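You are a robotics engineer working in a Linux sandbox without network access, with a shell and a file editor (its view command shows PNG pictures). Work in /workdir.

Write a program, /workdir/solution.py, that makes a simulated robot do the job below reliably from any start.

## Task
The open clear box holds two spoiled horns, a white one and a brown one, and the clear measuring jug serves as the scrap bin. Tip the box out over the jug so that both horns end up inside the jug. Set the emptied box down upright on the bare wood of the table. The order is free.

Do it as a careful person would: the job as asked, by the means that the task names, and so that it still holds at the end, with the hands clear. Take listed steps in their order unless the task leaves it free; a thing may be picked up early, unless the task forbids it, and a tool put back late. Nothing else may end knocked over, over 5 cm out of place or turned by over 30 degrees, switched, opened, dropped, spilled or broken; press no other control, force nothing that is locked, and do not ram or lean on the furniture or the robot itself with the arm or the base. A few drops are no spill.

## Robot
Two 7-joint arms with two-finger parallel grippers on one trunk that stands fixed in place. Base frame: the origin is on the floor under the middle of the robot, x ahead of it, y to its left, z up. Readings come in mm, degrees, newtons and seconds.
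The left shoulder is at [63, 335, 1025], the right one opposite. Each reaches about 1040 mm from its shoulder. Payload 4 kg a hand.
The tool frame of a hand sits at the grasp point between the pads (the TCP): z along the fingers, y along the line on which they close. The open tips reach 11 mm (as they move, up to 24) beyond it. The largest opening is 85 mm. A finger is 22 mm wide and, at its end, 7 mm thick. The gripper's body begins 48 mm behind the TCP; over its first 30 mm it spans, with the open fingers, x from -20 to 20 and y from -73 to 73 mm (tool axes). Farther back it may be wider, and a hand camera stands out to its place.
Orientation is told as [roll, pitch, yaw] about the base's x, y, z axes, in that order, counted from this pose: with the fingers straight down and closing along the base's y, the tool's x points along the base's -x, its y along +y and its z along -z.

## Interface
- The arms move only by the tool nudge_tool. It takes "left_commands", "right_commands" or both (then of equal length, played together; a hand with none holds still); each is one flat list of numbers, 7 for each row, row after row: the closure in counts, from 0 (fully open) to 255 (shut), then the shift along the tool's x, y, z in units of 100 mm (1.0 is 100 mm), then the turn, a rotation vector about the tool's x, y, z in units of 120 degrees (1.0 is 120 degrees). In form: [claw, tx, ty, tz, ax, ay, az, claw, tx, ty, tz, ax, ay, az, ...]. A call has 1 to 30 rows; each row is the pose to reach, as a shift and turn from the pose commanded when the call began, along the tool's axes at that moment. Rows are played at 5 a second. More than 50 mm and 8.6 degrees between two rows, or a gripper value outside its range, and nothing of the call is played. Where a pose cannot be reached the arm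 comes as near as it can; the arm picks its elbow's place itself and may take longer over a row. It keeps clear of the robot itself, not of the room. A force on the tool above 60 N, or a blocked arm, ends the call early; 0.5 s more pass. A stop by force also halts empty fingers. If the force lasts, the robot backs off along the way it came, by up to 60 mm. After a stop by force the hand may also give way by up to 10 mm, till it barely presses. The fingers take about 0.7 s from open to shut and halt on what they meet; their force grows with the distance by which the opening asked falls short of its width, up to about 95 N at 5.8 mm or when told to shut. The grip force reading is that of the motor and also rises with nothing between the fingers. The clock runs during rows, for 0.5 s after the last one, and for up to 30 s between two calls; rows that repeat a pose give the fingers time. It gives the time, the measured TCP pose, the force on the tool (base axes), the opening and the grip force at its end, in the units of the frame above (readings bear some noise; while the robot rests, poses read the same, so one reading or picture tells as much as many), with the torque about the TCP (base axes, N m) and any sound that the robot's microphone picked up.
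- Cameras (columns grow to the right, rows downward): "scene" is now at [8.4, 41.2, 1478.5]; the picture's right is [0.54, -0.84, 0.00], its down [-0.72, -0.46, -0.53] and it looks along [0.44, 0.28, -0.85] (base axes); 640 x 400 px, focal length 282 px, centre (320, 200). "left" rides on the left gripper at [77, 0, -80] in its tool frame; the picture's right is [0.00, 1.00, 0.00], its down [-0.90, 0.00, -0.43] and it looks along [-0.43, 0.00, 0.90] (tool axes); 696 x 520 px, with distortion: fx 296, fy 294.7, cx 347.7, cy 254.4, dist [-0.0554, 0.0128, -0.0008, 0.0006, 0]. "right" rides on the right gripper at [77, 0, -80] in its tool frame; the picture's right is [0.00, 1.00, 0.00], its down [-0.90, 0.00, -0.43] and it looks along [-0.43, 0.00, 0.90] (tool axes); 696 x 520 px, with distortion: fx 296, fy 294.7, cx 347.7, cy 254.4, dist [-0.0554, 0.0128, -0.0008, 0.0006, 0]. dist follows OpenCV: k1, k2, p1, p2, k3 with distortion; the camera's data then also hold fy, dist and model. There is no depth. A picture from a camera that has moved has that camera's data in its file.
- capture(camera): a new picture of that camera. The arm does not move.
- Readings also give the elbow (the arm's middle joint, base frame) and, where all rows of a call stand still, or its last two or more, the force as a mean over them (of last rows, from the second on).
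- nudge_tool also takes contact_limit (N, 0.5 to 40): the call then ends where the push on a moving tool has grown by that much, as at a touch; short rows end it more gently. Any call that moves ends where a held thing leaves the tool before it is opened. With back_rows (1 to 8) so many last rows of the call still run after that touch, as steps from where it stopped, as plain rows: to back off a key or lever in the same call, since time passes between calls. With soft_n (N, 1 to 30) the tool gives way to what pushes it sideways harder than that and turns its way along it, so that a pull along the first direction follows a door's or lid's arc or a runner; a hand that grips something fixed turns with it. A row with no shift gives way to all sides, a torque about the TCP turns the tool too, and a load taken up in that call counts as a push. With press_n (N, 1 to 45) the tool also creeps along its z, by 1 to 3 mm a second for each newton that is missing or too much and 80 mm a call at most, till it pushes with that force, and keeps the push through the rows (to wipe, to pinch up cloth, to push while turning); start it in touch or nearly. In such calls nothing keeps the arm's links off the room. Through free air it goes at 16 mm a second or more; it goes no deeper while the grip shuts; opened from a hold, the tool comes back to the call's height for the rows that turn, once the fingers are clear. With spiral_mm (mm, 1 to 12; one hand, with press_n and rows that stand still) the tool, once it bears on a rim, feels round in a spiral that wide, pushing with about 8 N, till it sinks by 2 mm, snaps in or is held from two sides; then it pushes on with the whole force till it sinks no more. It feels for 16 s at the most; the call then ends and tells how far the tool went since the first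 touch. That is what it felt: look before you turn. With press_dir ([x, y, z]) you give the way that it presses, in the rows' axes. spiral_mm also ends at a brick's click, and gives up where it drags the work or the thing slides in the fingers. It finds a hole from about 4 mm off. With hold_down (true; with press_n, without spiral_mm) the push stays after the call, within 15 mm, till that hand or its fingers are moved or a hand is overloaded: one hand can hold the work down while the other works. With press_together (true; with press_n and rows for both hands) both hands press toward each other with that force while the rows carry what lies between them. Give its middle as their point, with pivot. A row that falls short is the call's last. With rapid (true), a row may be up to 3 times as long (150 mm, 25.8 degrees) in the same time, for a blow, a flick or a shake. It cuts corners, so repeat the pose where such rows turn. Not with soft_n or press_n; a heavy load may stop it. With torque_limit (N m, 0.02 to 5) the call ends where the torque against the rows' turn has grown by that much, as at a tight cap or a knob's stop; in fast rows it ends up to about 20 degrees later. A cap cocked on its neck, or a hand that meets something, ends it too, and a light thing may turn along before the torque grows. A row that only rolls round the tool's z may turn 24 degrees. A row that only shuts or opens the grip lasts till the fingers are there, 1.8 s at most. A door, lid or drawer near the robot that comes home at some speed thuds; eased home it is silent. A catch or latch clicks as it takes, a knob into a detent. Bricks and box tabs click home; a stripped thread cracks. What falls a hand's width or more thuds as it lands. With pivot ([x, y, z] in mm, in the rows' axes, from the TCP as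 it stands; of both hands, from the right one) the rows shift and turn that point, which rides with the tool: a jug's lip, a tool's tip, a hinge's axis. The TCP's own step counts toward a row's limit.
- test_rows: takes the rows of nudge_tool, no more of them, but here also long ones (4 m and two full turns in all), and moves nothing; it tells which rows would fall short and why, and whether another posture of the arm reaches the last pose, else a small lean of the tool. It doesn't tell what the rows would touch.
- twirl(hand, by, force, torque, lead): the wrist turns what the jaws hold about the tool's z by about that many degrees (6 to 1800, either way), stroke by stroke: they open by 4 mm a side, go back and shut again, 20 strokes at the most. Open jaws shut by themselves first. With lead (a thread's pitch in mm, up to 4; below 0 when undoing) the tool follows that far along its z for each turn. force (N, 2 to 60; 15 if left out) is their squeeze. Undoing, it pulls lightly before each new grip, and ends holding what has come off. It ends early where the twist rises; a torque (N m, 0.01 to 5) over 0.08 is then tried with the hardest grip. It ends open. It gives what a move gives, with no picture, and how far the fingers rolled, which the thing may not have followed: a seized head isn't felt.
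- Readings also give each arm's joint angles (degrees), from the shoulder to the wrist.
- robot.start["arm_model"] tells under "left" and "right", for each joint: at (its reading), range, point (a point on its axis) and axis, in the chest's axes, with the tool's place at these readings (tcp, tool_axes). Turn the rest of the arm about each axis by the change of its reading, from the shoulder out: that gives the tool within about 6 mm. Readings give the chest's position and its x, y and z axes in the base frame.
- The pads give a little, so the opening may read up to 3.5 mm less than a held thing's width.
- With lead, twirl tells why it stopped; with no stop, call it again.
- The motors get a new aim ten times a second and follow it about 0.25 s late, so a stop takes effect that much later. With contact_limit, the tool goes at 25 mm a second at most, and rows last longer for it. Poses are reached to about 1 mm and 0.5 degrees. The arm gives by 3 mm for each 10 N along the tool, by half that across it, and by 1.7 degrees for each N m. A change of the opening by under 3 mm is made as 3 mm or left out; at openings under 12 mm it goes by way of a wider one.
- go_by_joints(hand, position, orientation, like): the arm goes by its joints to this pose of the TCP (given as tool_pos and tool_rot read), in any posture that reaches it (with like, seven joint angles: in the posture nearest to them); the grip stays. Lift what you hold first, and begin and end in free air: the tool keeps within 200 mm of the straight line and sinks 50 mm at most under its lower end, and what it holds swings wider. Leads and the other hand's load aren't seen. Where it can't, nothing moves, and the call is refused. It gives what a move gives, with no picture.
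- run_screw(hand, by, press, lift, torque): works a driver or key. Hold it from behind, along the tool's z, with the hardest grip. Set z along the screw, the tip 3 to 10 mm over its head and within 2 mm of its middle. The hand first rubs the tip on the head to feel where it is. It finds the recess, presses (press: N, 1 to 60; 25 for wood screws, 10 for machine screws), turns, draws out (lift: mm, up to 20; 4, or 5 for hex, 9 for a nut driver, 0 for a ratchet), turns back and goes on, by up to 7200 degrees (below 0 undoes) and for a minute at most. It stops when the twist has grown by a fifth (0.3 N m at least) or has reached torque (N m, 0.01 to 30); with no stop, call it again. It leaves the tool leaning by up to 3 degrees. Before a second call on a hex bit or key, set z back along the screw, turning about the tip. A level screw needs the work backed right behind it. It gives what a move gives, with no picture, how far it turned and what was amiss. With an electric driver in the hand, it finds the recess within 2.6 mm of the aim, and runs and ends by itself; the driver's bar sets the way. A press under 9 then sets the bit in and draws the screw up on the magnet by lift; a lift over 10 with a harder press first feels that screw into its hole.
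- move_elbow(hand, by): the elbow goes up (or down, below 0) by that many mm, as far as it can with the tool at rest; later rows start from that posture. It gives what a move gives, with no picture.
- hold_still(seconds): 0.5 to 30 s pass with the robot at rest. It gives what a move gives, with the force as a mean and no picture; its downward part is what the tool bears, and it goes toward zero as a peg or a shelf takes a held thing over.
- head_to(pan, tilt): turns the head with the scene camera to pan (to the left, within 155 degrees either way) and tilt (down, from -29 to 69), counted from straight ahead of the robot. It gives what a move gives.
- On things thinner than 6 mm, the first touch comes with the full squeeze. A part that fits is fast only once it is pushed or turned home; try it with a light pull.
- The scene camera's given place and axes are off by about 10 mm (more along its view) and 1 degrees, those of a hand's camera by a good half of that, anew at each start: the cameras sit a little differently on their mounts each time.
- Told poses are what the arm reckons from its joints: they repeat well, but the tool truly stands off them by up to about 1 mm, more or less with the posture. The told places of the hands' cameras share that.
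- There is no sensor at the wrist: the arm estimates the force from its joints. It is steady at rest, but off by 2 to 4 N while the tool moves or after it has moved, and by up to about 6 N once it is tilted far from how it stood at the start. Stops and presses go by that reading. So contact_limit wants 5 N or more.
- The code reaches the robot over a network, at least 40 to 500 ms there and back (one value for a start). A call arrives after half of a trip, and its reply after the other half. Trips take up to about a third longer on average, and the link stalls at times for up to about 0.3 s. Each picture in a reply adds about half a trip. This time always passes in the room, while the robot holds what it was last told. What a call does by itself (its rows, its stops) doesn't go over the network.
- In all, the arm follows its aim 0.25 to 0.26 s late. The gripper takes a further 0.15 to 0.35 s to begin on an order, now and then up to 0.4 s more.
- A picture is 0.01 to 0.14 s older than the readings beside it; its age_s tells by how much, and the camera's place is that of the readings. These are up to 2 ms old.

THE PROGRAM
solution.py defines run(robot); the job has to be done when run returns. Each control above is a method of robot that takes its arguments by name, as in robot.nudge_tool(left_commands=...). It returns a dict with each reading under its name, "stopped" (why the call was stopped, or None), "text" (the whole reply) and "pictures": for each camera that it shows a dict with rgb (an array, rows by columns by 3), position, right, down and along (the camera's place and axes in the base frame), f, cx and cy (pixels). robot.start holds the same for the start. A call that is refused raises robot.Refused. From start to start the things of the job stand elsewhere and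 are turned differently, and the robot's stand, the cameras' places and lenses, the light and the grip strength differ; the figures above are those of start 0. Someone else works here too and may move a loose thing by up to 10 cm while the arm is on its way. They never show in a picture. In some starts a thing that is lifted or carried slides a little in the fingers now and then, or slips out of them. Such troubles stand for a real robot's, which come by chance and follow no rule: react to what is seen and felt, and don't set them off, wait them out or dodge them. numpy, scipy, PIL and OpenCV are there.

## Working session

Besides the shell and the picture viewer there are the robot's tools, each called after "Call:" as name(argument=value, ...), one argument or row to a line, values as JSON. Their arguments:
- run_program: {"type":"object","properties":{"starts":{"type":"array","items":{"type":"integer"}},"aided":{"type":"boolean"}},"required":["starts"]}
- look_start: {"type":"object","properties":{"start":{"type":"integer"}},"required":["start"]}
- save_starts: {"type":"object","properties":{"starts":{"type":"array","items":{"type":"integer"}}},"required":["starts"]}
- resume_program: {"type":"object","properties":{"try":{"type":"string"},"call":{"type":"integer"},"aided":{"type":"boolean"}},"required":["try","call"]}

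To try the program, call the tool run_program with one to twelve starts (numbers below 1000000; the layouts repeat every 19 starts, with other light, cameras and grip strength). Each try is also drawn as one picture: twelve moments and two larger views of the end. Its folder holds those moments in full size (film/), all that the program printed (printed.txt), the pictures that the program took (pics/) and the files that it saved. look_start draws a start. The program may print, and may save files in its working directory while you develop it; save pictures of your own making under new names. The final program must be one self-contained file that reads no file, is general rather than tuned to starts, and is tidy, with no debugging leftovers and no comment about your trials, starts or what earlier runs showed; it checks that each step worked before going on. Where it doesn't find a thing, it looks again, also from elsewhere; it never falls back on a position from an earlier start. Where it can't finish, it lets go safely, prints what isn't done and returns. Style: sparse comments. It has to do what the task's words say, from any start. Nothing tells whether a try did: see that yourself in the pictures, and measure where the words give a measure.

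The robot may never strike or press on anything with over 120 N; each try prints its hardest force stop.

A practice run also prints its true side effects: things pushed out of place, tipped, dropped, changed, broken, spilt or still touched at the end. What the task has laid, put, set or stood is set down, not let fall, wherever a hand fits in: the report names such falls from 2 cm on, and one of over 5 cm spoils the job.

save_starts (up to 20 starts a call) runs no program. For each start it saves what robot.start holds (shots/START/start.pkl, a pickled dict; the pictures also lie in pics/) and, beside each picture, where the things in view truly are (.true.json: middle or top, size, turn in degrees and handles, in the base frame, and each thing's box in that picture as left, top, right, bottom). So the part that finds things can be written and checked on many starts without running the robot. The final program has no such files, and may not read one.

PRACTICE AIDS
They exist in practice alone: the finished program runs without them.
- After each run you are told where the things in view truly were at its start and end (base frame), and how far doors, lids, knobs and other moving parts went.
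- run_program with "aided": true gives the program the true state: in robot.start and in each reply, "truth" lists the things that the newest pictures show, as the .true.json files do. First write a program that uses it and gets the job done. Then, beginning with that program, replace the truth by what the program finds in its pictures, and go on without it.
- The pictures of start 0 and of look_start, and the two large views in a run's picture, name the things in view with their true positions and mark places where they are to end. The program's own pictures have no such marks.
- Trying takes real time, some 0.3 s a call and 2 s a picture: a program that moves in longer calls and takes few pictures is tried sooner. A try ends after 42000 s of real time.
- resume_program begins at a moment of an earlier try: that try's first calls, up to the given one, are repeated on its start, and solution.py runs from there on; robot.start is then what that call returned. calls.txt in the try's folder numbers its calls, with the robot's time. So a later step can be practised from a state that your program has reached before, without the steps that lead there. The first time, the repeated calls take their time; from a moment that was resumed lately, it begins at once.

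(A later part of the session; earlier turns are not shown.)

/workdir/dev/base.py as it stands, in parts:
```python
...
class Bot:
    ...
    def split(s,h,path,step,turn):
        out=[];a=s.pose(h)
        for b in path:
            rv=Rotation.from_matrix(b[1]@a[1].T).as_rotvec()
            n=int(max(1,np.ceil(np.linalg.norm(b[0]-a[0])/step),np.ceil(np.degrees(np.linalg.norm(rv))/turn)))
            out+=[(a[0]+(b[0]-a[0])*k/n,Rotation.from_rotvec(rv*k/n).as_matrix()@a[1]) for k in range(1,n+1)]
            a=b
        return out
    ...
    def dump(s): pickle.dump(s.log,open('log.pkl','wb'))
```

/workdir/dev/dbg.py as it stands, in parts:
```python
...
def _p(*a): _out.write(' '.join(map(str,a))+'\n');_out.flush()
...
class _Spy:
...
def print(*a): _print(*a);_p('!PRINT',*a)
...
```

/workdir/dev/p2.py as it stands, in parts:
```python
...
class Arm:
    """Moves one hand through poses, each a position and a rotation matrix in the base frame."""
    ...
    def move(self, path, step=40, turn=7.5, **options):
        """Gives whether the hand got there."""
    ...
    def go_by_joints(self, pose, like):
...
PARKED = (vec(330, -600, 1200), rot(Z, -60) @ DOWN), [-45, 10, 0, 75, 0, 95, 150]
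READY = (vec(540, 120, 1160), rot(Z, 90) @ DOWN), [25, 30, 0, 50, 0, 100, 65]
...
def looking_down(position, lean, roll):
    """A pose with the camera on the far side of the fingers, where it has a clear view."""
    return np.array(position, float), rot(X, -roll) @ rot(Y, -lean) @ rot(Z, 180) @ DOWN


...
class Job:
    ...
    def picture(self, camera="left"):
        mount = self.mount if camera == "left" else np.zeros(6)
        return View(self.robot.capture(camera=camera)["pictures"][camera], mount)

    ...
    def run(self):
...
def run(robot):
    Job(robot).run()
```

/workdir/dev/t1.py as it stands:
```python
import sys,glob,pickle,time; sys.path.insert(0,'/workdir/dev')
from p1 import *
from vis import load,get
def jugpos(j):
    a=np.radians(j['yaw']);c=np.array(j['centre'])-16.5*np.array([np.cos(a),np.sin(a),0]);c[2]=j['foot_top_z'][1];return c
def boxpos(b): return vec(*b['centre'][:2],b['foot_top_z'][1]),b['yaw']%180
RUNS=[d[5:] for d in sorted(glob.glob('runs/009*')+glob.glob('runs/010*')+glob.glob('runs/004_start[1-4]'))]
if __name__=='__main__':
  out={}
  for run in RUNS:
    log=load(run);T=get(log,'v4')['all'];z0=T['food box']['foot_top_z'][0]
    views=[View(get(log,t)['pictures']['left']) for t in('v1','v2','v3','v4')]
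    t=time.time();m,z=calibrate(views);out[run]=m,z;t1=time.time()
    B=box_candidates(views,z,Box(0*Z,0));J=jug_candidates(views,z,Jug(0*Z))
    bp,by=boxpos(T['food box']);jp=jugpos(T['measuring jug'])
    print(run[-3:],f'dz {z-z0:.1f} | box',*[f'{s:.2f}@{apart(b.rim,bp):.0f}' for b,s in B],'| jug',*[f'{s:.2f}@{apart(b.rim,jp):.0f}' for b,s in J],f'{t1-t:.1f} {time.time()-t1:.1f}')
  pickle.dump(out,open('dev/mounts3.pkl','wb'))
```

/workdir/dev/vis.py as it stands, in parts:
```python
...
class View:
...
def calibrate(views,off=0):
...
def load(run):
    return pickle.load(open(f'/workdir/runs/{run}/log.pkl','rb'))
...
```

Call:
run_program(
  starts=[200,201,202,205],
)

```text
start 200: the program ran to its end; ended at 90 s after 52 calls; force stops 0; side effects: none; picture: runs/011_start200/film.png
truly, at the start (base frame, mm): left horn middle [576.0, 4.0, 787.0], turned -87.0 degrees; measuring jug middle [502.0, 378.0, 825.0], turned -40.0 degrees; painted horn middle [580.0, -65.0, 788.0], turned -87.0 degrees; food box middle [574.0, -32.0, 783.0], turned -87.0 degrees; craft table top [870.0, -15.0, 753.0], turned -87.0 degrees
truly, at the end (base frame, mm): left horn middle [489.0, 415.0, 768.0], turned 106.0 degrees; measuring jug middle [501.0, 379.0, 825.0], turned -40.0 degrees; painted horn middle [486.0, 360.0, 767.0], turned -178.0 degrees; food box middle [574.0, -33.0, 783.0], turned -86.0 degrees; white bowl middle [835.0, 72.0, 786.0], turned -87.0 degrees; green bowl middle [860.0, -81.0, 786.0], turned -87.0 degrees; cutting mat middle [933.0, -6.0, 754.0], turned -87.0 degrees
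Done: both horns are in the jug and the box stands upright on the bare wood.

start 201: the program ran to its end; ended at 158 s after 111 calls; force stops 0; side effects: none; picture: runs/011_start201/film.png
truly, at the start (base frame, mm): left horn middle [639.0, -59.0, 788.0], turned -86.0 degrees; measuring jug middle [617.0, 144.0, 825.0], turned 1.0 degrees; painted horn middle [643.0, -128.0, 789.0], turned -86.0 degrees; food box middle [637.0, -95.0, 783.0], turned -86.0 degrees; craft table top [933.0, -75.0, 753.0], turned -86.0 degrees
truly, at the end (base frame, mm): left horn middle [578.0, 147.0, 767.0], turned 97.0 degrees; measuring jug middle [618.0, 143.0, 825.0], turned 1.0 degrees; painted horn middle [618.0, 138.0, 769.0], turned -25.0 degrees; food box middle [633.0, -97.0, 783.0], turned -86.0 degrees; craft table top [933.0, -75.0, 753.0], turned -86.0 degrees; white bowl middle [895.0, 14.0, 786.0], turned -86.0 degrees; green bowl middle [921.0, -144.0, 786.0], turned -86.0 degrees; cutting mat middle [996.0, -66.0, 754.0], turned -86.0 degrees
Done: both horns are in the jug and the box stands upright on the bare wood.

start 202: the program ran to its end; ended at 266 s after 168 calls; force stops 0; side effects: none; picture: runs/011_start202/film.png
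truly, at the start (base frame, mm): left horn middle [565.0, -58.0, 800.0], turned -87.0 degrees; measuring jug middle [482.0, 284.0, 838.0], turned -63.0 degrees; painted horn middle [569.0, -127.0, 801.0], turned -87.0 degrees; food box middle [563.0, -94.0, 796.0], turned -87.0 degrees; craft table top [859.0, -78.0, 766.0], turned -87.0 degrees
truly, at the end (base frame, mm): left horn middle [549.0, -60.0, 800.0], turned -84.0 degrees; measuring jug middle [482.0, 284.0, 838.0], turned -63.0 degrees; painted horn middle [558.0, -129.0, 801.0], turned -83.0 degrees; food box middle [551.0, -95.0, 796.0], turned -83.0 degrees; white bowl middle [822.0, 13.0, 799.0], turned -87.0 degrees; green bowl middle [847.0, -146.0, 799.0], turned -87.0 degrees
Setback: the fingers didn't close flat on the box's wall.
Setback: the fingers didn't close flat on the box's wall.
Setback: the fingers didn't close flat on the box's wall.
Setback: the fingers didn't close flat on the box's wall.
Setback: the fingers didn't close flat on the box's wall.
Setback: the fingers didn't close flat on the box's wall.
Setback: the fingers didn't close flat on the box's wall.
Not done: the white horn isn't in the jug; the brown horn isn't in the jug.

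start 205: the program ran to its end; ended at 83 s after 53 calls; force stops 0; side effects: none; picture: runs/011_start205/film.png
truly, at the start (base frame, mm): left horn middle [586.0, -123.0, 803.0], turned -96.0 degrees; measuring jug middle [535.0, 45.0, 840.0], turned -176.0 degrees; painted horn middle [578.0, -192.0, 804.0], turned -96.0 degrees; food box middle [578.0, -158.0, 798.0], turned -96.0 degrees; craft table top [872.0, -192.0, 768.0], turned -96.0 degrees
truly, at the end (base frame, mm): left horn middle [546.0, 49.0, 784.0], turned -23.0 degrees; measuring jug middle [532.0, 45.0, 840.0], turned -175.0 degrees; painted horn middle [570.0, 30.0, 783.0], turned -130.0 degrees; food box middle [571.0, -154.0, 798.0], turned -86.0 degrees; white bowl middle [853.0, -98.0, 801.0], turned -96.0 degrees; green bowl middle [851.0, -256.0, 801.0], turned -96.0 degrees; cutting mat middle [936.0, -194.0, 769.0], turned -96.0 degrees
Done: both horns are in the jug and the box stands upright on the bare wood.
```

```bash
cd /workdir; cut -c1-190 runs/011_start205/out.txt
```

```text
head_ <module><_run_code 1.2 [353.9, 127.6, 1163.7] [0.0, 0.0, 0.0] w 85.1 F [-0.1, 0.0, -0.1] q [34, 6, 0, 79, 0, 95, 146]  
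go_by go_by_joints<<module> 5.6 [353.9, 127.5, 1163.7] [0.0, 0.0, -0.1] w 85.1 F [-0.9, 0.8, -1.0] q [34, 6, 0, 79, 0, 95, 146]  
go_by go_by_joints<survey 10.3 [539.8, 120.2, 1159.6] [-0.2, 0.2, 89.8] w 85.1 F [-0.6, 0.8, -0.3] q [26, 31, 6, 43, -3, 106, 68]  
  pic 0 survey<<module> left
nudge survey<<module> 13.9 [489.0, 380.2, 1131.7] [15.9, 19.3, -174.3] w 85.1 F [-0.8, 0.0, -1.2] q [1, 4, 24, 92, -24, 72, 25]  
  pic 1 survey<<module> left
nudge survey<<module> 16.4 [480.0, 128.7, 1129.4] [-0.2, 24.8, 179.7] w 85.1 F [-1.7, 1.2, -1.0] q [31, 6, -4, 90, 16, 64, -39]  
  pic 2 survey<<module> left
nudge survey<<module> 18.8 [489.8, -109.6, 1099.5] [-5.2, 18.0, 178.6] w 85.1 F [0.0, 1.8, -1.3] q [52, 38, -7, 45, 22, 91, -55]  
  pic 3 survey<<module> left
# calibrate (array([-5.4, -1.9, 13.7,  0.1, -0.5,  0.5]), 766.502371054317)
# jug_candidates [([552.0, 45.0], 0.55), ([660.0, 650.0], 0.28), ([848.0, -248.0], 0.26)]
nudge inspect_jug<<module> 22.2 [477.5, -84.0, 1040.1] [-8.0, 14.0, 178.2] w 85.1 F [-0.8, 0.1, 1.0] q [50, 38, -7, 56, 21, 85, -56]  
  pic 4 inspect_jug<<module> left
nudge inspect_jug<<module> 24.0 [492.8, 53.8, 1060.3] [10.3, 13.7, -178.0] w 85.1 F [-0.5, -0.2, -2.1] q [23, 17, -12, 87, 3, 60, -36]  
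  pic 5 inspect_jug<<module> left
# jug_candidates [([550.0, 45.0], 0.74), ([588.0, -132.0], 0.26), ([595.0, -65.0], 0.24)]
# fit_jug (array([550.5,  46.6, 911.7]), array([ 58.4,  48.6, 145.2]), array([ 57.,  80.,  51., 100.]))
# horns_in_jug {'white': 0, 'brown': 0}
  pic 6 inspect_jug<<module> scene
# box_candidates [([580.0, -155.0], 0.8), ([610.0, 568.0], 0.41), ([588.0, -92.0], 0.39)]
nudge inspect_box<<module> 28.7 [465.3, -104.6, 1013.1] [0.1, 9.6, 85.2] w 85.1 F [-0.4, 1.4, -2.2] q [28, 40, -32, 61, 14, 77, 40]  
  pic 7 inspect_box<<module> left
nudge inspect_box<<module> 30.5 [583.4, -114.7, 1014.1] [0.1, 10.3, 84.8] w 85.1 F [-0.1, 0.1, -0.3] q [31, 58, -29, 23, 16, 96, 52]  
  pic 8 inspect_box<<module> left
# box_candidates [([578.0, -158.0], 0.75), ([715.0, -105.0], 0.32), ([718.0, -72.0], 0.29)]
# fit_box (array([ 577.8, -158.8,  823.4]), array([ 83.5, 162. ,  89.7,  56.9]), array([90., 92.]))
  test reaches<plan_pour left hand would fall short: row 1, 2 (row 1: joint 4 at its end (1 is at the shoulder); short by 58.0 mm and 1
nudge take<<module> 33.8 [525.4, -193.5, 879.3] [-6.5, -8.3, 84.9] w 23.2 F [0.2, 0.0, -0.4] q [50, 70, -18, 19, 27, 94, 40]  
  pic 9 take<<module> left
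# fit_box (array([ 578.9, -158.4,  823.4]), array([ 82.9, 162. ,  89.7,  56.9]), array([90.]))
# end_in_place True
nudge take<<module> 38.1 [535.8, -184.6, 799.8] [-6.6, -7.8, 84.4] w 23.2 F [-0.6, 0.3, 1.8] q [48, 71, -18, 31, 27, 81, 38]  
nudge grip<take 39.8 [536.0, -184.7, 800.2] [-6.8, -7.8, 84.4] w 4.8 F [0.2, -0.1, 1.5] q [48, 71, -17, 31, 27, 81, 38]  
  pic 10 take<<module> left
# end_in_place True
nudge pour<<module> 41.3 [535.2, -183.4, 829.5] [-6.2, -8.1, 84.3] w 5.1 F [-0.8, 1.1, -2.2] q [48, 70, -18, 28, 26, 86, 39]  
nudge pour<<module> 44.4 [509.7, -85.0, 1014.6] [-6.6, 12.3, 90.6] w 5.5 F [-0.6, -0.7, -2.6] q [25, 37, -29, 67, 15, 67, 37]  
  pic 11 jug_stayed<pour scene
# jug_shift (array([0., 0., 0.]), 0.936992347240448)
nudge pour<<module> 50.2 [512.0, -15.0, 1040.9] [-3.2, 72.2, 93.5] w 5.5 F [-1.6, -0.9, -3.8] q [-36, 64, -80, 108, -16, 16, 89]  
nudge pour<<module> 55.5 [511.0, 77.7, 1030.0] [172.0, 60.0, -91.8] w 6.1 F [-1.9, -0.5, -5.9] q [-46, 123, -95, 106, -8, 30, 114] !HEARD thud 
nudge pour<<module> 60.8 [512.3, -85.8, 1006.5] [-6.4, 7.0, 91.0] w 6.1 F [0.6, 0.2, -0.7] q [30, 40, -26, 61, 18, 73, 36]  
nudge pour<<module> 63.8 [534.3, -184.8, 829.8] [-6.5, -7.7, 84.6] w 6.1 F [-1.5, 0.3, -1.3] q [48, 70, -17, 29, 26, 85, 38]  
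nudge set_down<pour 64.7 [535.2, -184.5, 830.9] [-6.3, -8.1, 84.1] w 6.1 F [-0.3, 0.1, -2.2] q [48, 70, -17, 27, 26, 86, 39]  
nudge set_down<pour 67.1 [535.5, -184.8, 812.3] [-7.4, -8.6, 84.6] w 6.1 F [-0.1, 0.2, -0.6] q [49, 71, -16, 30, 27, 83, 38]  !STOP stopped in row 9 (left hand): the force on the tool change
nudge grip<let_go 68.4 [535.4, -184.2, 810.8] [-7.0, -7.8, 84.5] w 22.8 F [-1.1, 0.7, -2.1] q [48, 70, -17, 31, 26, 82, 38]  
nudge let_go<set_down 69.6 [524.4, -194.4, 889.9] [-7.0, -7.7, 84.5] w 22.8 F [-0.9, 0.0, -1.0] q [50, 68, -16, 20, 26, 93, 40]  
nudge let_go<set_down 71.4 [505.0, -164.6, 996.5] [-6.8, -7.9, 84.4] w 85.1 F [0.3, 0.7, -0.2] q [50, 60, -16, 20, 25, 103, 42]  
nudge inspect_jug<<module> 74.7 [475.9, -83.5, 1041.9] [-8.3, 13.7, 178.0] w 85.1 F [-1.2, 0.8, 0.6] q [53, 37, 1, 56, 16, 84, -53]  
  pic 12 inspect_jug<<module> left
nudge inspect_jug<<module> 76.5 [489.5, 57.2, 1061.9] [10.4, 14.2, -177.5] w 85.1 F [-2.0, 1.6, -1.2] q [28, 15, -5, 88, 1, 59, -34]  
  pic 13 inspect_jug<<module> left
# jug_candidates [([548.0, 44.0], 0.59), ([538.0, -68.0], 0.26), ([563.0, -128.0], 0.23)]
# fit_jug (array([547.4,  46. , 911.7]), array([ 58.4,  48.6, 145.2]), array([47., 71., 38., 82.]))
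# horns_in_jug {'white': 952, 'brown': 352}
  pic 14 inspect_jug<<module> scene
nudge inspect_box<<module> 80.6 [463.9, -105.5, 1012.6] [0.5, 9.8, 83.5] w 85.1 F [-0.6, 1.7, -0.9] q [30, 39, -27, 61, 10, 77, 44]  
  pic 15 inspect_box<<module> left
nudge inspect_box<<module> 82.5 [581.7, -119.8, 1013.8] [-0.1, 10.3, 83.4] w 85.1 F [-0.9, 1.2, -1.7] q [33, 58, -24, 22, 12, 96, 54]  
  pic 16 inspect_box<<module> left
# box_candidates [([570.0, -154.0], 0.75), ([605.0, -186.0], 0.33), ([715.0, -111.0], 0.32)]
# fit_box (array([ 570.8, -154.7,  823.4]), array([ 94.1, 162. ,  89.7,  56.9]), array([92., 94.]))
!PRINT Done: both horns are in the jug and the box stands upright on the bare wood.
```

```bash
cd /workdir; grep -E 'grip<take|fit_box|calibrate' runs/011_start202/out.txt | cut -c1-150 | head -12; echo; grep -E 'grip<take|pour|calibrate|jug_shift|horns_in|set_down' runs/011_start201/out.txt | grep -v -E 'test|pic' | cut -c1-175;  echo; grep -E 'grip<take|pour<' runs/011_start200/out.txt | cut -c1-160
```

```text
# calibrate (array([ -1.1,   4. , -12.1,  -0.1,   0. ,   0.2]), 775.2943242147416)
# fit_box (array([561.8, -93.7, 834. ]), array([ 93.4, 162.6,  90.4,  58.7]), array([ 85., 100.]))
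# fit_box (array([560.8, -98. , 834. ]), array([ 93.2, 162.6,  90.4,  58.7]), array([91.]))
nudge grip<take 52.8 [525.0, -125.9, 811.6] [-7.2, -14.8, 95.2] w 7.5 F [2.0, 0.2, 0.3] q [51, 67, -2, 38, 16, 84, 32]  
# fit_box (array([560.8, -94. , 834. ]), array([ 93.9, 162.6,  90.4,  58.7]), array([86., 99.]))
# fit_box (array([559.6, -98.4, 834. ]), array([ 93.8, 162.6,  90.4,  58.7]), array([93.]))
nudge grip<take 84.6 [523.4, -127.1, 811.3] [-7.0, -14.9, 95.9] w 7.5 F [1.2, 0.0, 1.5] q [55, 67, 16, 38, 0, 84, 37]  
# fit_box (array([558.6, -93.7, 834. ]), array([ 94.7, 162.6,  90.4,  58.7]), array([98., 96.]))
# fit_box (array([557.8, -98.4, 834. ]), array([ 94.5, 162.6,  90.4,  58.7]), array([90.]))
nudge grip<take 116.0 [521.4, -126.0, 811.2] [-7.1, -14.8, 96.4] w 7.5 F [1.1, 1.2, 0.2] q [61, 69, 36, 39, -19, 84, 44]  
# fit_box (array([556.8, -94.1, 834. ]), array([ 95.1, 162.6,  90.4,  58.7]), array([94., 98.]))
# fit_box (array([556.2, -98.5, 834. ]), array([ 95. , 162.6,  90.4,  58.7]), array([94.]))

# calibrate (array([ 4.4, -0.8,  4.9, -0.3, -0.2, -0. ]), 753.7712513697463)
# horns_in_jug {'white': 0, 'brown': 0}
nudge grip<take 44.2 [599.5, -126.6, 786.8] [-6.9, -8.4, 94.8] w 5.0 F [0.8, 0.7, -0.1] q [57, 81, 76, 27, -63, 91, 56]  
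nudge pour<<module> 45.7 [599.3, -127.3, 816.5] [-6.4, -7.7, 94.7] w 5.0 F [-0.6, -1.4, -2.1] q [56, 78, 76, 25, -62, 94, 55]  
nudge pour<<module> 49.2 [564.3, 11.8, 997.9] [-6.0, 11.9, 90.6] w 5.0 F [-0.5, -0.7, -1.2] q [63, 50, 79, 73, -62, 88, 96]  
# jug_shift (array([-60., -65.,   0.]), 0.18894465267658234)
nudge pour<<module> 52.5 [600.7, -127.5, 817.4] [-6.6, -7.6, 94.9] w 5.0 F [0.6, 0.1, -1.2] q [56, 78, 76, 25, -62, 94, 55]  
nudge set_down<pour 53.3 [599.6, -128.0, 816.9] [-6.4, -8.1, 94.4] w 5.0 F [0.2, 0.0, -0.8] q [55, 79, 76, 24, -62, 94, 55]  
nudge set_down<pour 55.7 [599.4, -127.1, 786.3] [-7.2, -8.4, 95.0] w 5.0 F [-2.2, 0.1, 1.7] q [57, 81, 75, 27, -62, 91, 55]  
nudge let_go<set_down 58.4 [591.3, -138.1, 861.1] [-6.9, -7.8, 95.0] w 22.7 F [-0.4, 0.7, -1.0] q [54, 76, 74, 17, -60, 99, 50]  
nudge let_go<set_down 59.8 [570.9, -109.2, 984.4] [-6.9, -8.0, 94.7] w 85.0 F [-0.2, 0.6, -1.1] q [53, 66, 72, 16, -55, 109, 52]  
# horns_in_jug {'white': 0, 'brown': 0}
nudge grip<take 80.4 [598.5, -128.0, 787.4] [-6.8, -7.9, 94.7] w 5.0 F [0.2, -0.2, 0.1] q [58, 84, 93, 28, -80, 95, 57]  
nudge pour<<module> 81.6 [597.8, -128.1, 816.4] [-6.4, -8.1, 94.7] w 5.0 F [-0.6, -1.9, -2.8] q [56, 82, 92, 24, -78, 98, 56]  
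nudge pour<<module> 84.8 [563.5, 11.9, 997.7] [-6.0, 12.3, 91.1] w 5.0 F [-1.1, -0.3, -1.9] q [64, 58, 94, 73, -74, 98, 99]  
# jug_shift (array([-117.5,  -47.5,    0. ]), 0.32975664734840393)
nudge pour<<module> 88.2 [599.1, -128.1, 816.3] [-6.7, -7.8, 94.6] w 5.0 F [-0.6, 0.7, -2.9] q [57, 81, 89, 25, -75, 97, 56]  
nudge set_down<pour 89.0 [597.9, -129.5, 818.5] [-6.7, -8.2, 94.6] w 5.0 F [-0.6, -1.0, -2.6] q [56, 81, 89, 24, -74, 97, 55]  
nudge set_down<pour 91.6 [598.8, -129.4, 786.9] [-7.4, -7.9, 95.3] w 5.0 F [-1.8, 1.2, 6.1] q [58, 83, 88, 28, -74, 93, 56]  
nudge let_go<set_down 94.2 [589.2, -139.4, 860.1] [-6.6, -7.8, 95.2] w 22.7 F [0.0, 0.7, -1.2] q [54, 77, 85, 17, -72, 101, 50]  
nudge let_go<set_down 95.6 [569.9, -110.4, 984.7] [-6.7, -8.1, 95.1] w 85.3 F [-0.7, -0.2, -1.2] q [53, 67, 88, 14, -71, 112, 52]  
# horns_in_jug {'white': 0, 'brown': 0}
nudge grip<take 115.3 [597.4, -130.9, 787.6] [-6.7, -7.8, 95.0] w 5.0 F [0.4, 1.1, 0.2] q [57, 82, 85, 27, -72, 93, 56]  
nudge pour<<module> 116.5 [597.1, -130.5, 816.4] [-6.1, -8.1, 95.4] w 5.0 F [-0.5, -0.4, -2.7] q [55, 80, 84, 22, -70, 97, 53]  
nudge pour<<module> 119.9 [563.0, 12.5, 998.3] [-6.5, 12.1, 91.0] w 5.0 F [0.0, -0.9, -2.5] q [65, 55, 88, 74, -69, 94, 98]  
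# jug_shift (array([ 10., -65.,   0.]), 0.8757807016372681)
nudge pour<<module> 125.5 [564.2, 82.5, 1025.7] [-2.9, 72.2, 93.4] w 5.0 F [-1.5, -1.6, -2.3] q [22, 45, 44, 101, -94, 102, 139]  
nudge pour<<module> 130.7 [563.9, 173.3, 1015.0] [172.2, 60.1, -91.7] w 5.8 F [-2.3, -0.6, -1.3] q [-21, 72, -11, 93, -87, 111, 157] !HEARD thud, thud 
nudge pour<<module> 135.9 [563.9, 9.8, 991.7] [-6.6, 7.3, 90.8] w 5.8 F [-0.7, 0.5, -2.2] q [40, 35, 17, 69, -14, 68, 66]  
nudge pour<<module> 139.2 [597.6, -129.3, 816.8] [-6.4, -7.9, 95.5] w 5.8 F [-0.7, 0.8, -0.4] q [48, 73, 22, 23, -11, 87, 44]  
nudge set_down<pour 140.0 [597.9, -130.3, 816.4] [-6.4, -7.9, 95.5] w 5.8 F [-0.8, 1.5, -0.5] q [48, 73, 22, 22, -11, 88, 44]  
nudge set_down<pour 142.4 [597.2, -130.5, 787.1] [-7.0, -7.8, 95.1] w 5.8 F [-0.6, -0.4, 6.4] q [49, 74, 21, 27, -10, 82, 44]  
nudge let_go<set_down 146.2 [589.0, -142.9, 862.2] [-6.6, -8.0, 95.0] w 22.7 F [-0.1, 0.5, -1.2] q [48, 74, 21, 10, -10, 98, 43]  
nudge let_go<set_down 147.6 [568.9, -112.1, 983.5] [-6.9, -8.2, 94.9] w 85.3 F [-0.5, 0.1, -1.6] q [48, 64, 21, 13, -8, 106, 45]  
# horns_in_jug {'white': 920, 'brown': 444}

nudge grip<take 43.8 [536.3, -63.6, 792.0] [-6.8, -15.0, 95.0] w 5.6 F [1.9, 0.4, -0.8] q [44, 62, -6, 54, 21, 73, 31]  
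nudge pour<<module> 45.0 [535.7, -64.5, 821.9] [-6.6, -14.9, 95.0] w 5.6 F [0.0, 0.5, -3.2] q [44, 60, -6, 53, 20, 77, 32]  
nudge pour<<module> 49.4 [450.9, 254.9, 1007.6] [-6.1, 5.2, 91.6] w 5.6 F [1.3, -0.7, -2.1] q [-4, 10, -13, 103, -2, 60, 80]  
nudge pour<<module> 54.9 [449.7, 324.4, 1036.7] [-3.0, 64.9, 93.9] w 5.6 F [0.0, 0.1, -0.4] q [-44, 32, -9, 102, -49, 89, 140]  
nudge pour<<module> 60.3 [450.9, 421.0, 1022.0] [170.5, 64.8, -93.9] w 6.0 F [-1.5, 0.1, -0.8] q [-67, 76, -36, 88, -48, 104, 135] !HEARD thud, thud 
nudge pour<<module> 65.8 [452.1, 253.0, 1001.3] [-6.0, 0.3, 91.9] w 6.0 F [0.9, 0.7, -1.0] q [-14, 14, -32, 102, 10, 61, 67]  
nudge pour<<module> 70.0 [534.8, -63.8, 820.6] [-7.0, -15.1, 95.0] w 6.0 F [1.8, -0.6, -2.2] q [40, 61, -19, 53, 32, 79, 26]  
```

View /workdir/runs/011_start205/film.png

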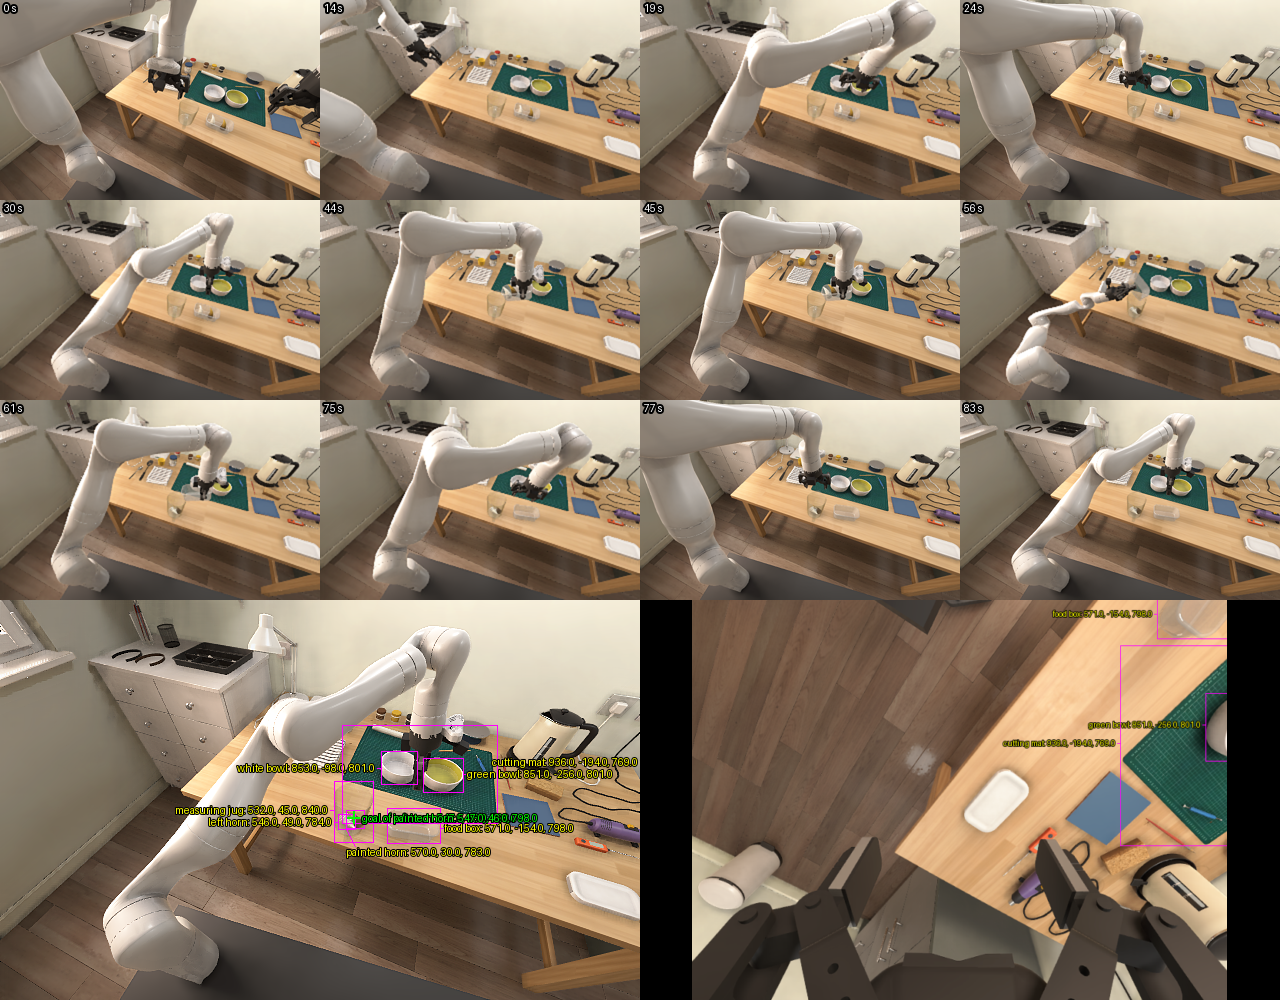

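```bash
cd /workdir; for d in runs/010_*; do echo -n "${d: -3} "; grep -E '^(in|carry|tip90|tip1[23].) left' $d/out.txt | python3 -c "
import sys,re
for l in sys.stdin:
    q=eval(re.search(r'q (\[.*?\])',l)[1]);e=eval(re.search(r'el (\[.*?\])',l)[1]);print(l.split()[0],f'j3 {q[2]:.0f} j6 {q[5]:.0f} ez {e[2]:.0f} |',end=' ')
print()"; done
cat > dev/t8.py <<'E'
import sys; sys.path.insert(0,'/workdir/dev')
from t1 import *
np.set_printoptions(precision=1,suppress=True,linewidth=200)
for run,z0 in(('011_start200',752.5),('011_start201',752.7),('011_start202',765.7),('011_start205',767.7)):
    log=load(run);st=None
    P=[d['pictures']['left'] for t,d in log if 'left' in d['pictures']]
    for idx in((0,1,2,3),(0,1,2,3,4,5,6,7),(0,1,2,3,4,5,6,7,8),(4,5,6,7,8)):
        t=time.time();r=calibrate([View(P[i]) for i in idx]);print(run[-3:],len(idx),r and r[0],r and f'{r[1]-z0:.1f}',f'{time.time()-t:.1f}s',end=' | ')
    print()
E
python3 dev/t8.py
python3 - <<'E'
import sys; sys.path.insert(0,'/workdir/dev')
from vis import *
log=load('011_start201');ims=[d['pictures']['scene']['rgb'] for t,d in log if 'scene' in d['pictures']]
cv2.imwrite('/tmp/m.png',cv2.resize(np.hstack(ims[:4]),None,fx=.5,fy=.5,interpolation=cv2.INTER_AREA)[...,::-1])
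E
```

```text
104 in j3 5 j6 75 ez 1226 | carry j3 6 j6 65 ez 1423 | tip90 j3 10 j6 97 ez 1370 | tip130 j3 -25 j6 103 ez 1170 | 
105 in j3 1 j6 72 ez 1224 | carry j3 3 j6 59 ez 1428 | tip90 j3 4 j6 100 ez 1341 | tip130 j3 -33 j6 106 ez 1128 | 
106 in j3 -1 j6 68 ez 1194 | carry j3 -3 j6 69 ez 1354 | tip90 j3 -50 j6 55 ez 1214 | tip120 j3 -53 j6 73 ez 1041 | 
107 in j3 11 j6 83 ez 1181 | carry j3 15 j6 65 ez 1421 | tip90 j3 20 j6 100 ez 1371 | tip130 j3 -19 j6 106 ez 1184 | 
108 in j3 7 j6 70 ez 1236 | carry j3 7 j6 66 ez 1409 | tip90 j3 7 j6 90 ez 1375 | tip130 j3 -22 j6 99 ez 1168 | 
109 in j3 8 j6 73 ez 1210 | carry j3 9 j6 66 ez 1396 | tip90 j3 -11 j6 89 ez 1323 | tip128 j3 -31 j6 101 ez 1133 | 
110 in j3 -1 j6 81 ez 1164 | carry j3 0 j6 86 ez 1314 | tip90 j3 -59 j6 37 ez 1259 | tip128 j3 -59 j6 60 ez 1024 | 
111 in j3 4 j6 80 ez 1187 | carry j3 5 j6 73 ez 1367 | tip90 j3 -22 j6 81 ez 1309 | tip130 j3 -30 j6 102 ez 1129 | 
112 in j3 0 j6 75 ez 1192 | carry j3 1 j6 76 ez 1351 | tip90 j3 -39 j6 59 ez 1299 | tip128 j3 -43 j6 81 ez 1092 | 
113 in j3 3 j6 72 ez 1218 | carry j3 4 j6 58 ez 1422 | tip90 j3 -2 j6 100 ez 1326 | tip130 j3 -37 j6 106 ez 1104 | 
114 in j3 7 j6 77 ez 1202 | carry j3 9 j6 79 ez 1356 | tip90 j3 -18 j6 70 ez 1366 | tip130 j3 -24 j6 95 ez 1174 | 
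122 in j3 -5 j6 68 ez 1201 | carry j3 -5 j6 73 ez 1342 | tip90 j3 -54 j6 53 ez 1204 | tip120 j3 -58 j6 70 ez 1034 | 
200 4 [ 3.6  3.9 -5.8 -0.3 -0.5 -0.2] 5.3 1.3s | 200 8 [ 3.   3.2 -2.5 -0.2 -0.5 -0.2] 3.1 3.2s | 200 9 [ 2.9  3.1 -2.4 -0.2 -0.5 -0.2] 3.1 3.8s | 200 5 [ 2.7  2.4 -1.3 -0.3 -0.5 -0.2] 2.4 1.5s | 
201 4 [ 4.4 -0.8  4.9 -0.3 -0.2 -0. ] 1.1 1.2s | 201 8 [ 4.3 -1.   4.5 -0.4 -0.2 -0. ] 1.8 3.0s | 201 9 [ 4.  -1.1  4.2 -0.4 -0.2 -0. ] 2.1 3.4s | 201 5 [ 3.1  0.1  2.1 -0.3 -0.1 -0.1] 3.3 1.4s | 
202 4 [ -1.1   4.  -12.1  -0.1   0.    0.2] 9.6 1.3s | 202 8 [-4.3  2.  -6.4 -0.2  0.2  0.3] 6.0 3.4s | 202 9 [-4.6  1.9 -6.5 -0.2  0.2  0.3] 5.8 3.9s | 202 5 [-4.7  2.8 -4.5 -0.1  0.2  0.1] 5.1 1.7s | 
205 4 [-5.4 -1.9 13.7  0.1 -0.5  0.5] -1.2 1.3s | 205 8 [-4.8 -0.9 11.8  0.1 -0.5  0.5] 1.2 3.6s | 205 9 [-5.  -0.9 11.5  0.1 -0.5  0.5] 1.5 5.1s | 205 5 [-5.7 -1.4  8.7 -0.1 -0.4  0.5] 2.9 2.0s | 
```

View /tmp/m.png

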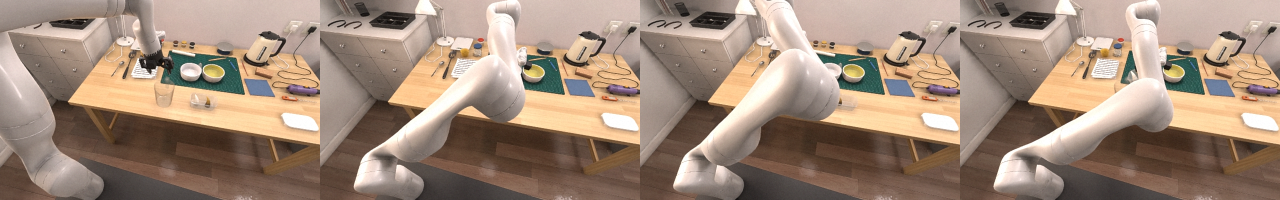

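```bash
cd /workdir; cat > dev/exp8.py <<'E'
def run(robot):
    spy=_Spy(robot);j=Job(spy)
    spy.head_to(pan=15,tilt=50);Arm(spy,'right').go_by_joints(*PARKED);j.arm.go_by_joints(*READY);j.picture()
    for place,lean,roll in [((490,430,1110),20,32),((480,130,1130),25,0),((490,-110,1100),18,-5),((490,40,1100),20,-32),((420,130,1100),52,0),((640,200,1110),0,0)]:
        p=looking_down(place,lean,roll);ok=j.arm.move([p]*4);j.picture();_p('ok',ok)
    r=spy.move_elbow(hand='left',by=300);_p(r['text'][:300])
    r=spy.move_elbow(hand='left',by=300);_p(r['text'][:300])
    _pk.dump(_log,open('log.pkl','wb'))
E
cat dev/p1.py dev/p2.py dev/dbg.py dev/exp8.py > solution.py
```

```text
(no output)
```

Call:
run_program(
  starts=[202,200,206,207,208,209,210,211],
  aided=true,
)

```text
start 202: the program ran to its end; ended at 40 s after 18 calls; force stops 0; side effects: none; picture: runs/012_start202/film.png
truly, at the start (base frame, mm): left horn middle [565.0, -58.0, 800.0], turned -87.0 degrees; measuring jug middle [482.0, 284.0, 838.0], turned -63.0 degrees; painted horn middle [569.0, -127.0, 801.0], turned -87.0 degrees; food box middle [563.0, -94.0, 796.0], turned -87.0 degrees; craft table top [859.0, -78.0, 766.0], turned -87.0 degrees
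truly, at the end (base frame, mm): left horn middle [565.0, -58.0, 800.0], turned -87.0 degrees; measuring jug middle [482.0, 284.0, 838.0], turned -63.0 degrees; painted horn middle [569.0, -127.0, 801.0], turned -87.0 degrees; food box middle [563.0, -94.0, 796.0], turned -87.0 degrees; craft table top [859.0, -78.0, 766.0], turned -87.0 degrees; checked tea towel middle [812.0, 354.0, 777.0], its own corners [[693.0, 431.0, 769.0], [691.0, 421.0, 775.0], [686.0, 415.0, 780.0], [704.0, 435.0, 783.0]], 26% lying open; white bowl middle [822.0, 13.0, 799.0], turned -87.0 degrees

start 200: the program ran to its end; ended at 32 s after 18 calls; force stops 0; side effects: none; picture: runs/012_start200/film.png
truly, at the start (base frame, mm): left horn middle [576.0, 4.0, 787.0], turned -87.0 degrees; measuring jug middle [502.0, 378.0, 825.0], turned -40.0 degrees; painted horn middle [580.0, -65.0, 788.0], turned -87.0 degrees; food box middle [574.0, -32.0, 783.0], turned -87.0 degrees; craft table top [870.0, -15.0, 753.0], turned -87.0 degrees
truly, at the end (base frame, mm): left horn middle [576.0, 4.0, 787.0], turned -87.0 degrees; measuring jug middle [502.0, 378.0, 825.0], turned -40.0 degrees; painted horn middle [580.0, -65.0, 788.0], turned -87.0 degrees; food box middle [574.0, -32.0, 783.0], turned -87.0 degrees; craft table top [870.0, -15.0, 753.0], turned -87.0 degrees; white bowl middle [835.0, 72.0, 786.0], turned -87.0 degrees; checked tea towel middle [822.0, 417.0, 764.0], its own corners [[703.0, 494.0, 755.0], [702.0, 484.0, 762.0], [696.0, 477.0, 767.0], [714.0, 497.0, 770.0]], 26% lying open

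start 206: the program ran to its end; ended at 34 s after 18 calls; force stops 0; side effects: none; picture: runs/012_start206/film.png
truly, at the start (base frame, mm): left horn middle [587.0, -57.0, 799.0], turned -93.0 degrees; measuring jug middle [604.0, 294.0, 837.0], turned 178.0 degrees; painted horn middle [583.0, -126.0, 800.0], turned -93.0 degrees; food box middle [581.0, -92.0, 795.0], turned -93.0 degrees; craft table top [876.0, -110.0, 764.0], turned -93.0 degrees
truly, at the end (base frame, mm): left horn middle [587.0, -57.0, 799.0], turned -93.0 degrees; measuring jug middle [604.0, 294.0, 837.0], turned 178.0 degrees; painted horn middle [583.0, -126.0, 800.0], turned -93.0 degrees; food box middle [581.0, -92.0, 795.0], turned -93.0 degrees; craft table top [876.0, -110.0, 764.0], turned -93.0 degrees; checked tea towel middle [880.0, 324.0, 776.0], its own corners [[770.0, 415.0, 767.0], [768.0, 405.0, 773.0], [762.0, 399.0, 779.0], [782.0, 417.0, 782.0]], 26% lying open; white bowl middle [847.0, -16.0, 798.0], turned -93.0 degrees

start 207: the program ran to its end; ended at 35 s after 18 calls; force stops 0; side effects: none; picture: runs/012_start207/film.png
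truly, at the start (base frame, mm): left horn middle [561.0, -114.0, 795.0], turned -94.0 degrees; measuring jug middle [587.0, 130.0, 832.0], turned -28.0 degrees; painted horn middle [556.0, -183.0, 796.0], turned -94.0 degrees; food box middle [555.0, -149.0, 790.0], turned -94.0 degrees; craft table top [850.0, -171.0, 760.0], turned -94.0 degrees
truly, at the end (base frame, mm): left horn middle [561.0, -114.0, 795.0], turned -94.0 degrees; measuring jug middle [587.0, 130.0, 832.0], turned -28.0 degrees; painted horn middle [556.0, -183.0, 796.0], turned -94.0 degrees; food box middle [555.0, -149.0, 790.0], turned -94.0 degrees; craft table top [850.0, -171.0, 760.0], turned -94.0 degrees; checked tea towel middle [860.0, 262.0, 771.0], its own corners [[752.0, 355.0, 763.0], [749.0, 345.0, 769.0], [743.0, 339.0, 775.0], [763.0, 357.0, 778.0]], 26% lying open

start 208: the program ran to its end; ended at 35 s after 18 calls; force stops 0; side effects: none; picture: runs/012_start208/film.png
truly, at the start (base frame, mm): left horn middle [601.0, 27.0, 786.0], turned -85.0 degrees; measuring jug middle [528.0, 425.0, 824.0], turned 46.0 degrees; painted horn middle [607.0, -42.0, 787.0], turned -85.0 degrees; food box middle [600.0, -9.0, 782.0], turned -85.0 degrees; craft table top [895.0, 16.0, 752.0], turned -85.0 degrees
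truly, at the end (base frame, mm): left horn middle [601.0, 27.0, 786.0], turned -85.0 degrees; measuring jug middle [528.0, 425.0, 824.0], turned 46.0 degrees; painted horn middle [607.0, -42.0, 787.0], turned -85.0 degrees; food box middle [600.0, -9.0, 782.0], turned -85.0 degrees; craft table top [895.0, 16.0, 752.0], turned -85.0 degrees; white bowl middle [860.0, 107.0, 785.0], turned -85.0 degrees

start 209: the program ran to its end; ended at 29 s after 18 calls; force stops 0; side effects: none; picture: runs/012_start209/film.png
truly, at the start (base frame, mm): left horn middle [592.0, -17.0, 794.0], turned -88.0 degrees; measuring jug middle [519.0, 154.0, 832.0], turned 139.0 degrees; painted horn middle [594.0, -86.0, 795.0], turned -88.0 degrees; food box middle [589.0, -52.0, 790.0], turned -88.0 degrees; craft table top [885.0, -43.0, 760.0], turned -88.0 degrees
truly, at the end (base frame, mm): left horn middle [592.0, -17.0, 794.0], turned -88.0 degrees; measuring jug middle [519.0, 154.0, 832.0], turned 139.0 degrees; painted horn middle [594.0, -86.0, 795.0], turned -88.0 degrees; food box middle [589.0, -52.0, 790.0], turned -88.0 degrees; white bowl middle [848.0, 44.0, 793.0], turned -88.0 degrees; checked tea towel middle [849.0, 389.0, 771.0], its own corners [[732.0, 470.0, 763.0], [730.0, 460.0, 769.0], [724.0, 453.0, 774.0], [742.0, 473.0, 777.0]], 26% lying open

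start 210: the program ran to its end; ended at 31 s after 18 calls; force stops 0; side effects: none; picture: runs/012_start210/film.png
truly, at the start (base frame, mm): left horn middle [579.0, -99.0, 791.0], turned -89.0 degrees; measuring jug middle [558.0, 191.0, 828.0], turned -52.0 degrees; painted horn middle [579.0, -168.0, 792.0], turned -89.0 degrees; food box middle [575.0, -135.0, 786.0], turned -89.0 degrees; craft table top [871.0, -130.0, 756.0], turned -89.0 degrees
truly, at the end (base frame, mm): left horn middle [579.0, -99.0, 791.0], turned -89.0 degrees; measuring jug middle [558.0, 191.0, 828.0], turned -52.0 degrees; painted horn middle [579.0, -168.0, 792.0], turned -89.0 degrees; food box middle [575.0, -135.0, 786.0], turned -89.0 degrees; craft table top [871.0, -130.0, 756.0], turned -89.0 degrees; checked tea towel middle [842.0, 303.0, 767.0], its own corners [[727.0, 385.0, 759.0], [725.0, 375.0, 765.0], [719.0, 368.0, 770.0], [738.0, 388.0, 774.0]], 26% lying open

start 211: the program ran to its end; ended at 33 s after 18 calls; force stops 0; side effects: none; picture: runs/012_start211/film.png
truly, at the start (base frame, mm): left horn middle [590.0, -103.0, 796.0], turned -91.0 degrees; measuring jug middle [588.0, 215.0, 834.0], turned -63.0 degrees; painted horn middle [589.0, -173.0, 797.0], turned -91.0 degrees; food box middle [586.0, -139.0, 792.0], turned -91.0 degrees; craft table top [882.0, -146.0, 761.0], turned -91.0 degrees
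truly, at the end (base frame, mm): left horn middle [590.0, -103.0, 796.0], turned -91.0 degrees; measuring jug middle [588.0, 215.0, 834.0], turned -63.0 degrees; painted horn middle [589.0, -173.0, 797.0], turned -91.0 degrees; food box middle [586.0, -139.0, 792.0], turned -91.0 degrees; craft table top [882.0, -146.0, 761.0], turned -91.0 degrees; checked tea towel middle [869.0, 288.0, 773.0], its own corners [[757.0, 374.0, 764.0], [755.0, 365.0, 770.0], [749.0, 358.0, 776.0], [768.0, 377.0, 779.0]], 26% lying open
```

```bash
cd /workdir; tail -22 runs/012_start202/out.txt | grep -v pic | cut -c1-200; cat > dev/t8.py <<'E'
import sys; sys.path.insert(0,'/workdir/dev')
from t1 import *
np.set_printoptions(precision=1,suppress=True,linewidth=200)
for d in sorted(glob.glob('runs/012*')):
    run=d[5:];log=load(run);z0=log[-1][1]['all']['food box']['foot_top_z'][0]
    P=[d['pictures']['left'] for t,d in log if 'left' in d['pictures']];print(run[-3:],end=' ')
    for idx in((0,1,2,3),(0,1,2,3,4),(0,1,2,3,5,6),(0,1,2,3,4,5,6)):
        t=time.time();r=calibrate([View(P[i]) for i in idx]);print(r and r[0][:3],r and f'{r[1]-z0:.1f}',end=' | ')
    print()
E
python3 dev/t8.py
```

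```text
move_ <module><_run_code 38.3 [640.1, 200.3, 1111.5] [-0.1, 0.2, -179.9] w 85.3 F [0.5, -1.8, -1.0] q [14, 44, 6, 28, -4, 107, -11]  
time: 38.3
left_tool_pos: [640.1, 200.3, 1111.5]
left_tool_rot: [-0.1, 0.2, -179.9]
left_wrist_force: [0.5, -1.8, -1.0]
left_moment: [0.22, 0.0, -0.01]
left_grip_width: 85.3
left_grasp_force: 0.0
left_joint angles: [14.1, 44.1, 6.3, 28.4, -4.5, 107.4, -11.0]
left_elbow: [346.0, 263.8, 1326.0]
left h
move_ <module><_run_code 39.7 [640.1, 200.3, 1111.6] [-0.1, 0.2, -179.9] w 85.3 F [0.6, -1.8, -0.9] q [14, 44, 6, 28, -4, 107, -11]  
time: 39.7
left_tool_pos: [640.1, 200.3, 1111.6]
left_tool_rot: [-0.1, 0.2, -179.9]
left_wrist_force: [0.6, -1.8, -0.9]
left_moment: [0.22, 0.01, -0.01]
left_grip_width: 85.3
left_grasp_force: 0.1
left_joint angles: [14.1, 44.1, 6.3, 28.4, -4.5, 107.4, -11.0]
left_elbow: [346.0, 263.8, 1326.0]
left 
200 [  4.    4.8 -10.5] 6.1 | [3.7 3.6 1.3] -3.0 | [ 4.9  4.4 -2.1] 3.6 | [ 5.1  3.5 -1.5] 2.7 | 
202 [ -1.    5.3 -17.5] 9.2 | [-2.6  1.9 -4.5] -0.4 | [-2.7  4.3 -3.7] 4.6 | [-2.4  1.4 -3.9] 2.9 | 
206 [ 3.6 -2.   1.6] 0.9 | [ 4.4 -1.9 -1.7] 3.5 | [ 4.1 -1.9 -0.8] 2.9 | [ 4.2 -1.7 -1. ] 3.1 | 
207 [-7.4 -7.9 28.6] -30.0 | [ -3.4   1.4 -38.4] -18.1 | [ -2.1 -11.2  -4.8] -2.0 | [-3.3 -1.1 -9.5] -4.5 | 
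208 [6.  0.3 2.5] 2.5 | [ 5.7 -0.2 -2.9] -1.7 | [ 6.3 -0.4  2.3] 2.7 | [ 6.  -0.5  2.1] 2.5 | 
209 [ 3.1  8.  -7.9] 4.3 | [2.1 6.2 1.5] -13.7 | [3.9 7.8 0.8] 3.7 | [3.4 6.2 1. ] 2.5 | 
210 [-4.8 -2.4  6. ] 0.4 | [-4.9 -2.3  1. ] -7.9 | [-4.7 -2.4  3.7] 2.2 | [-4.7 -2.7  3.5] 2.0 | 
211 [-4.4  7.5  1.7] -1.2 | [-3.9  7.8 -3.8] 3.1 | [-4.1  7.1 -2.5] 1.9 | [-3.9  7.6 -2.9] 2.2 | 
```

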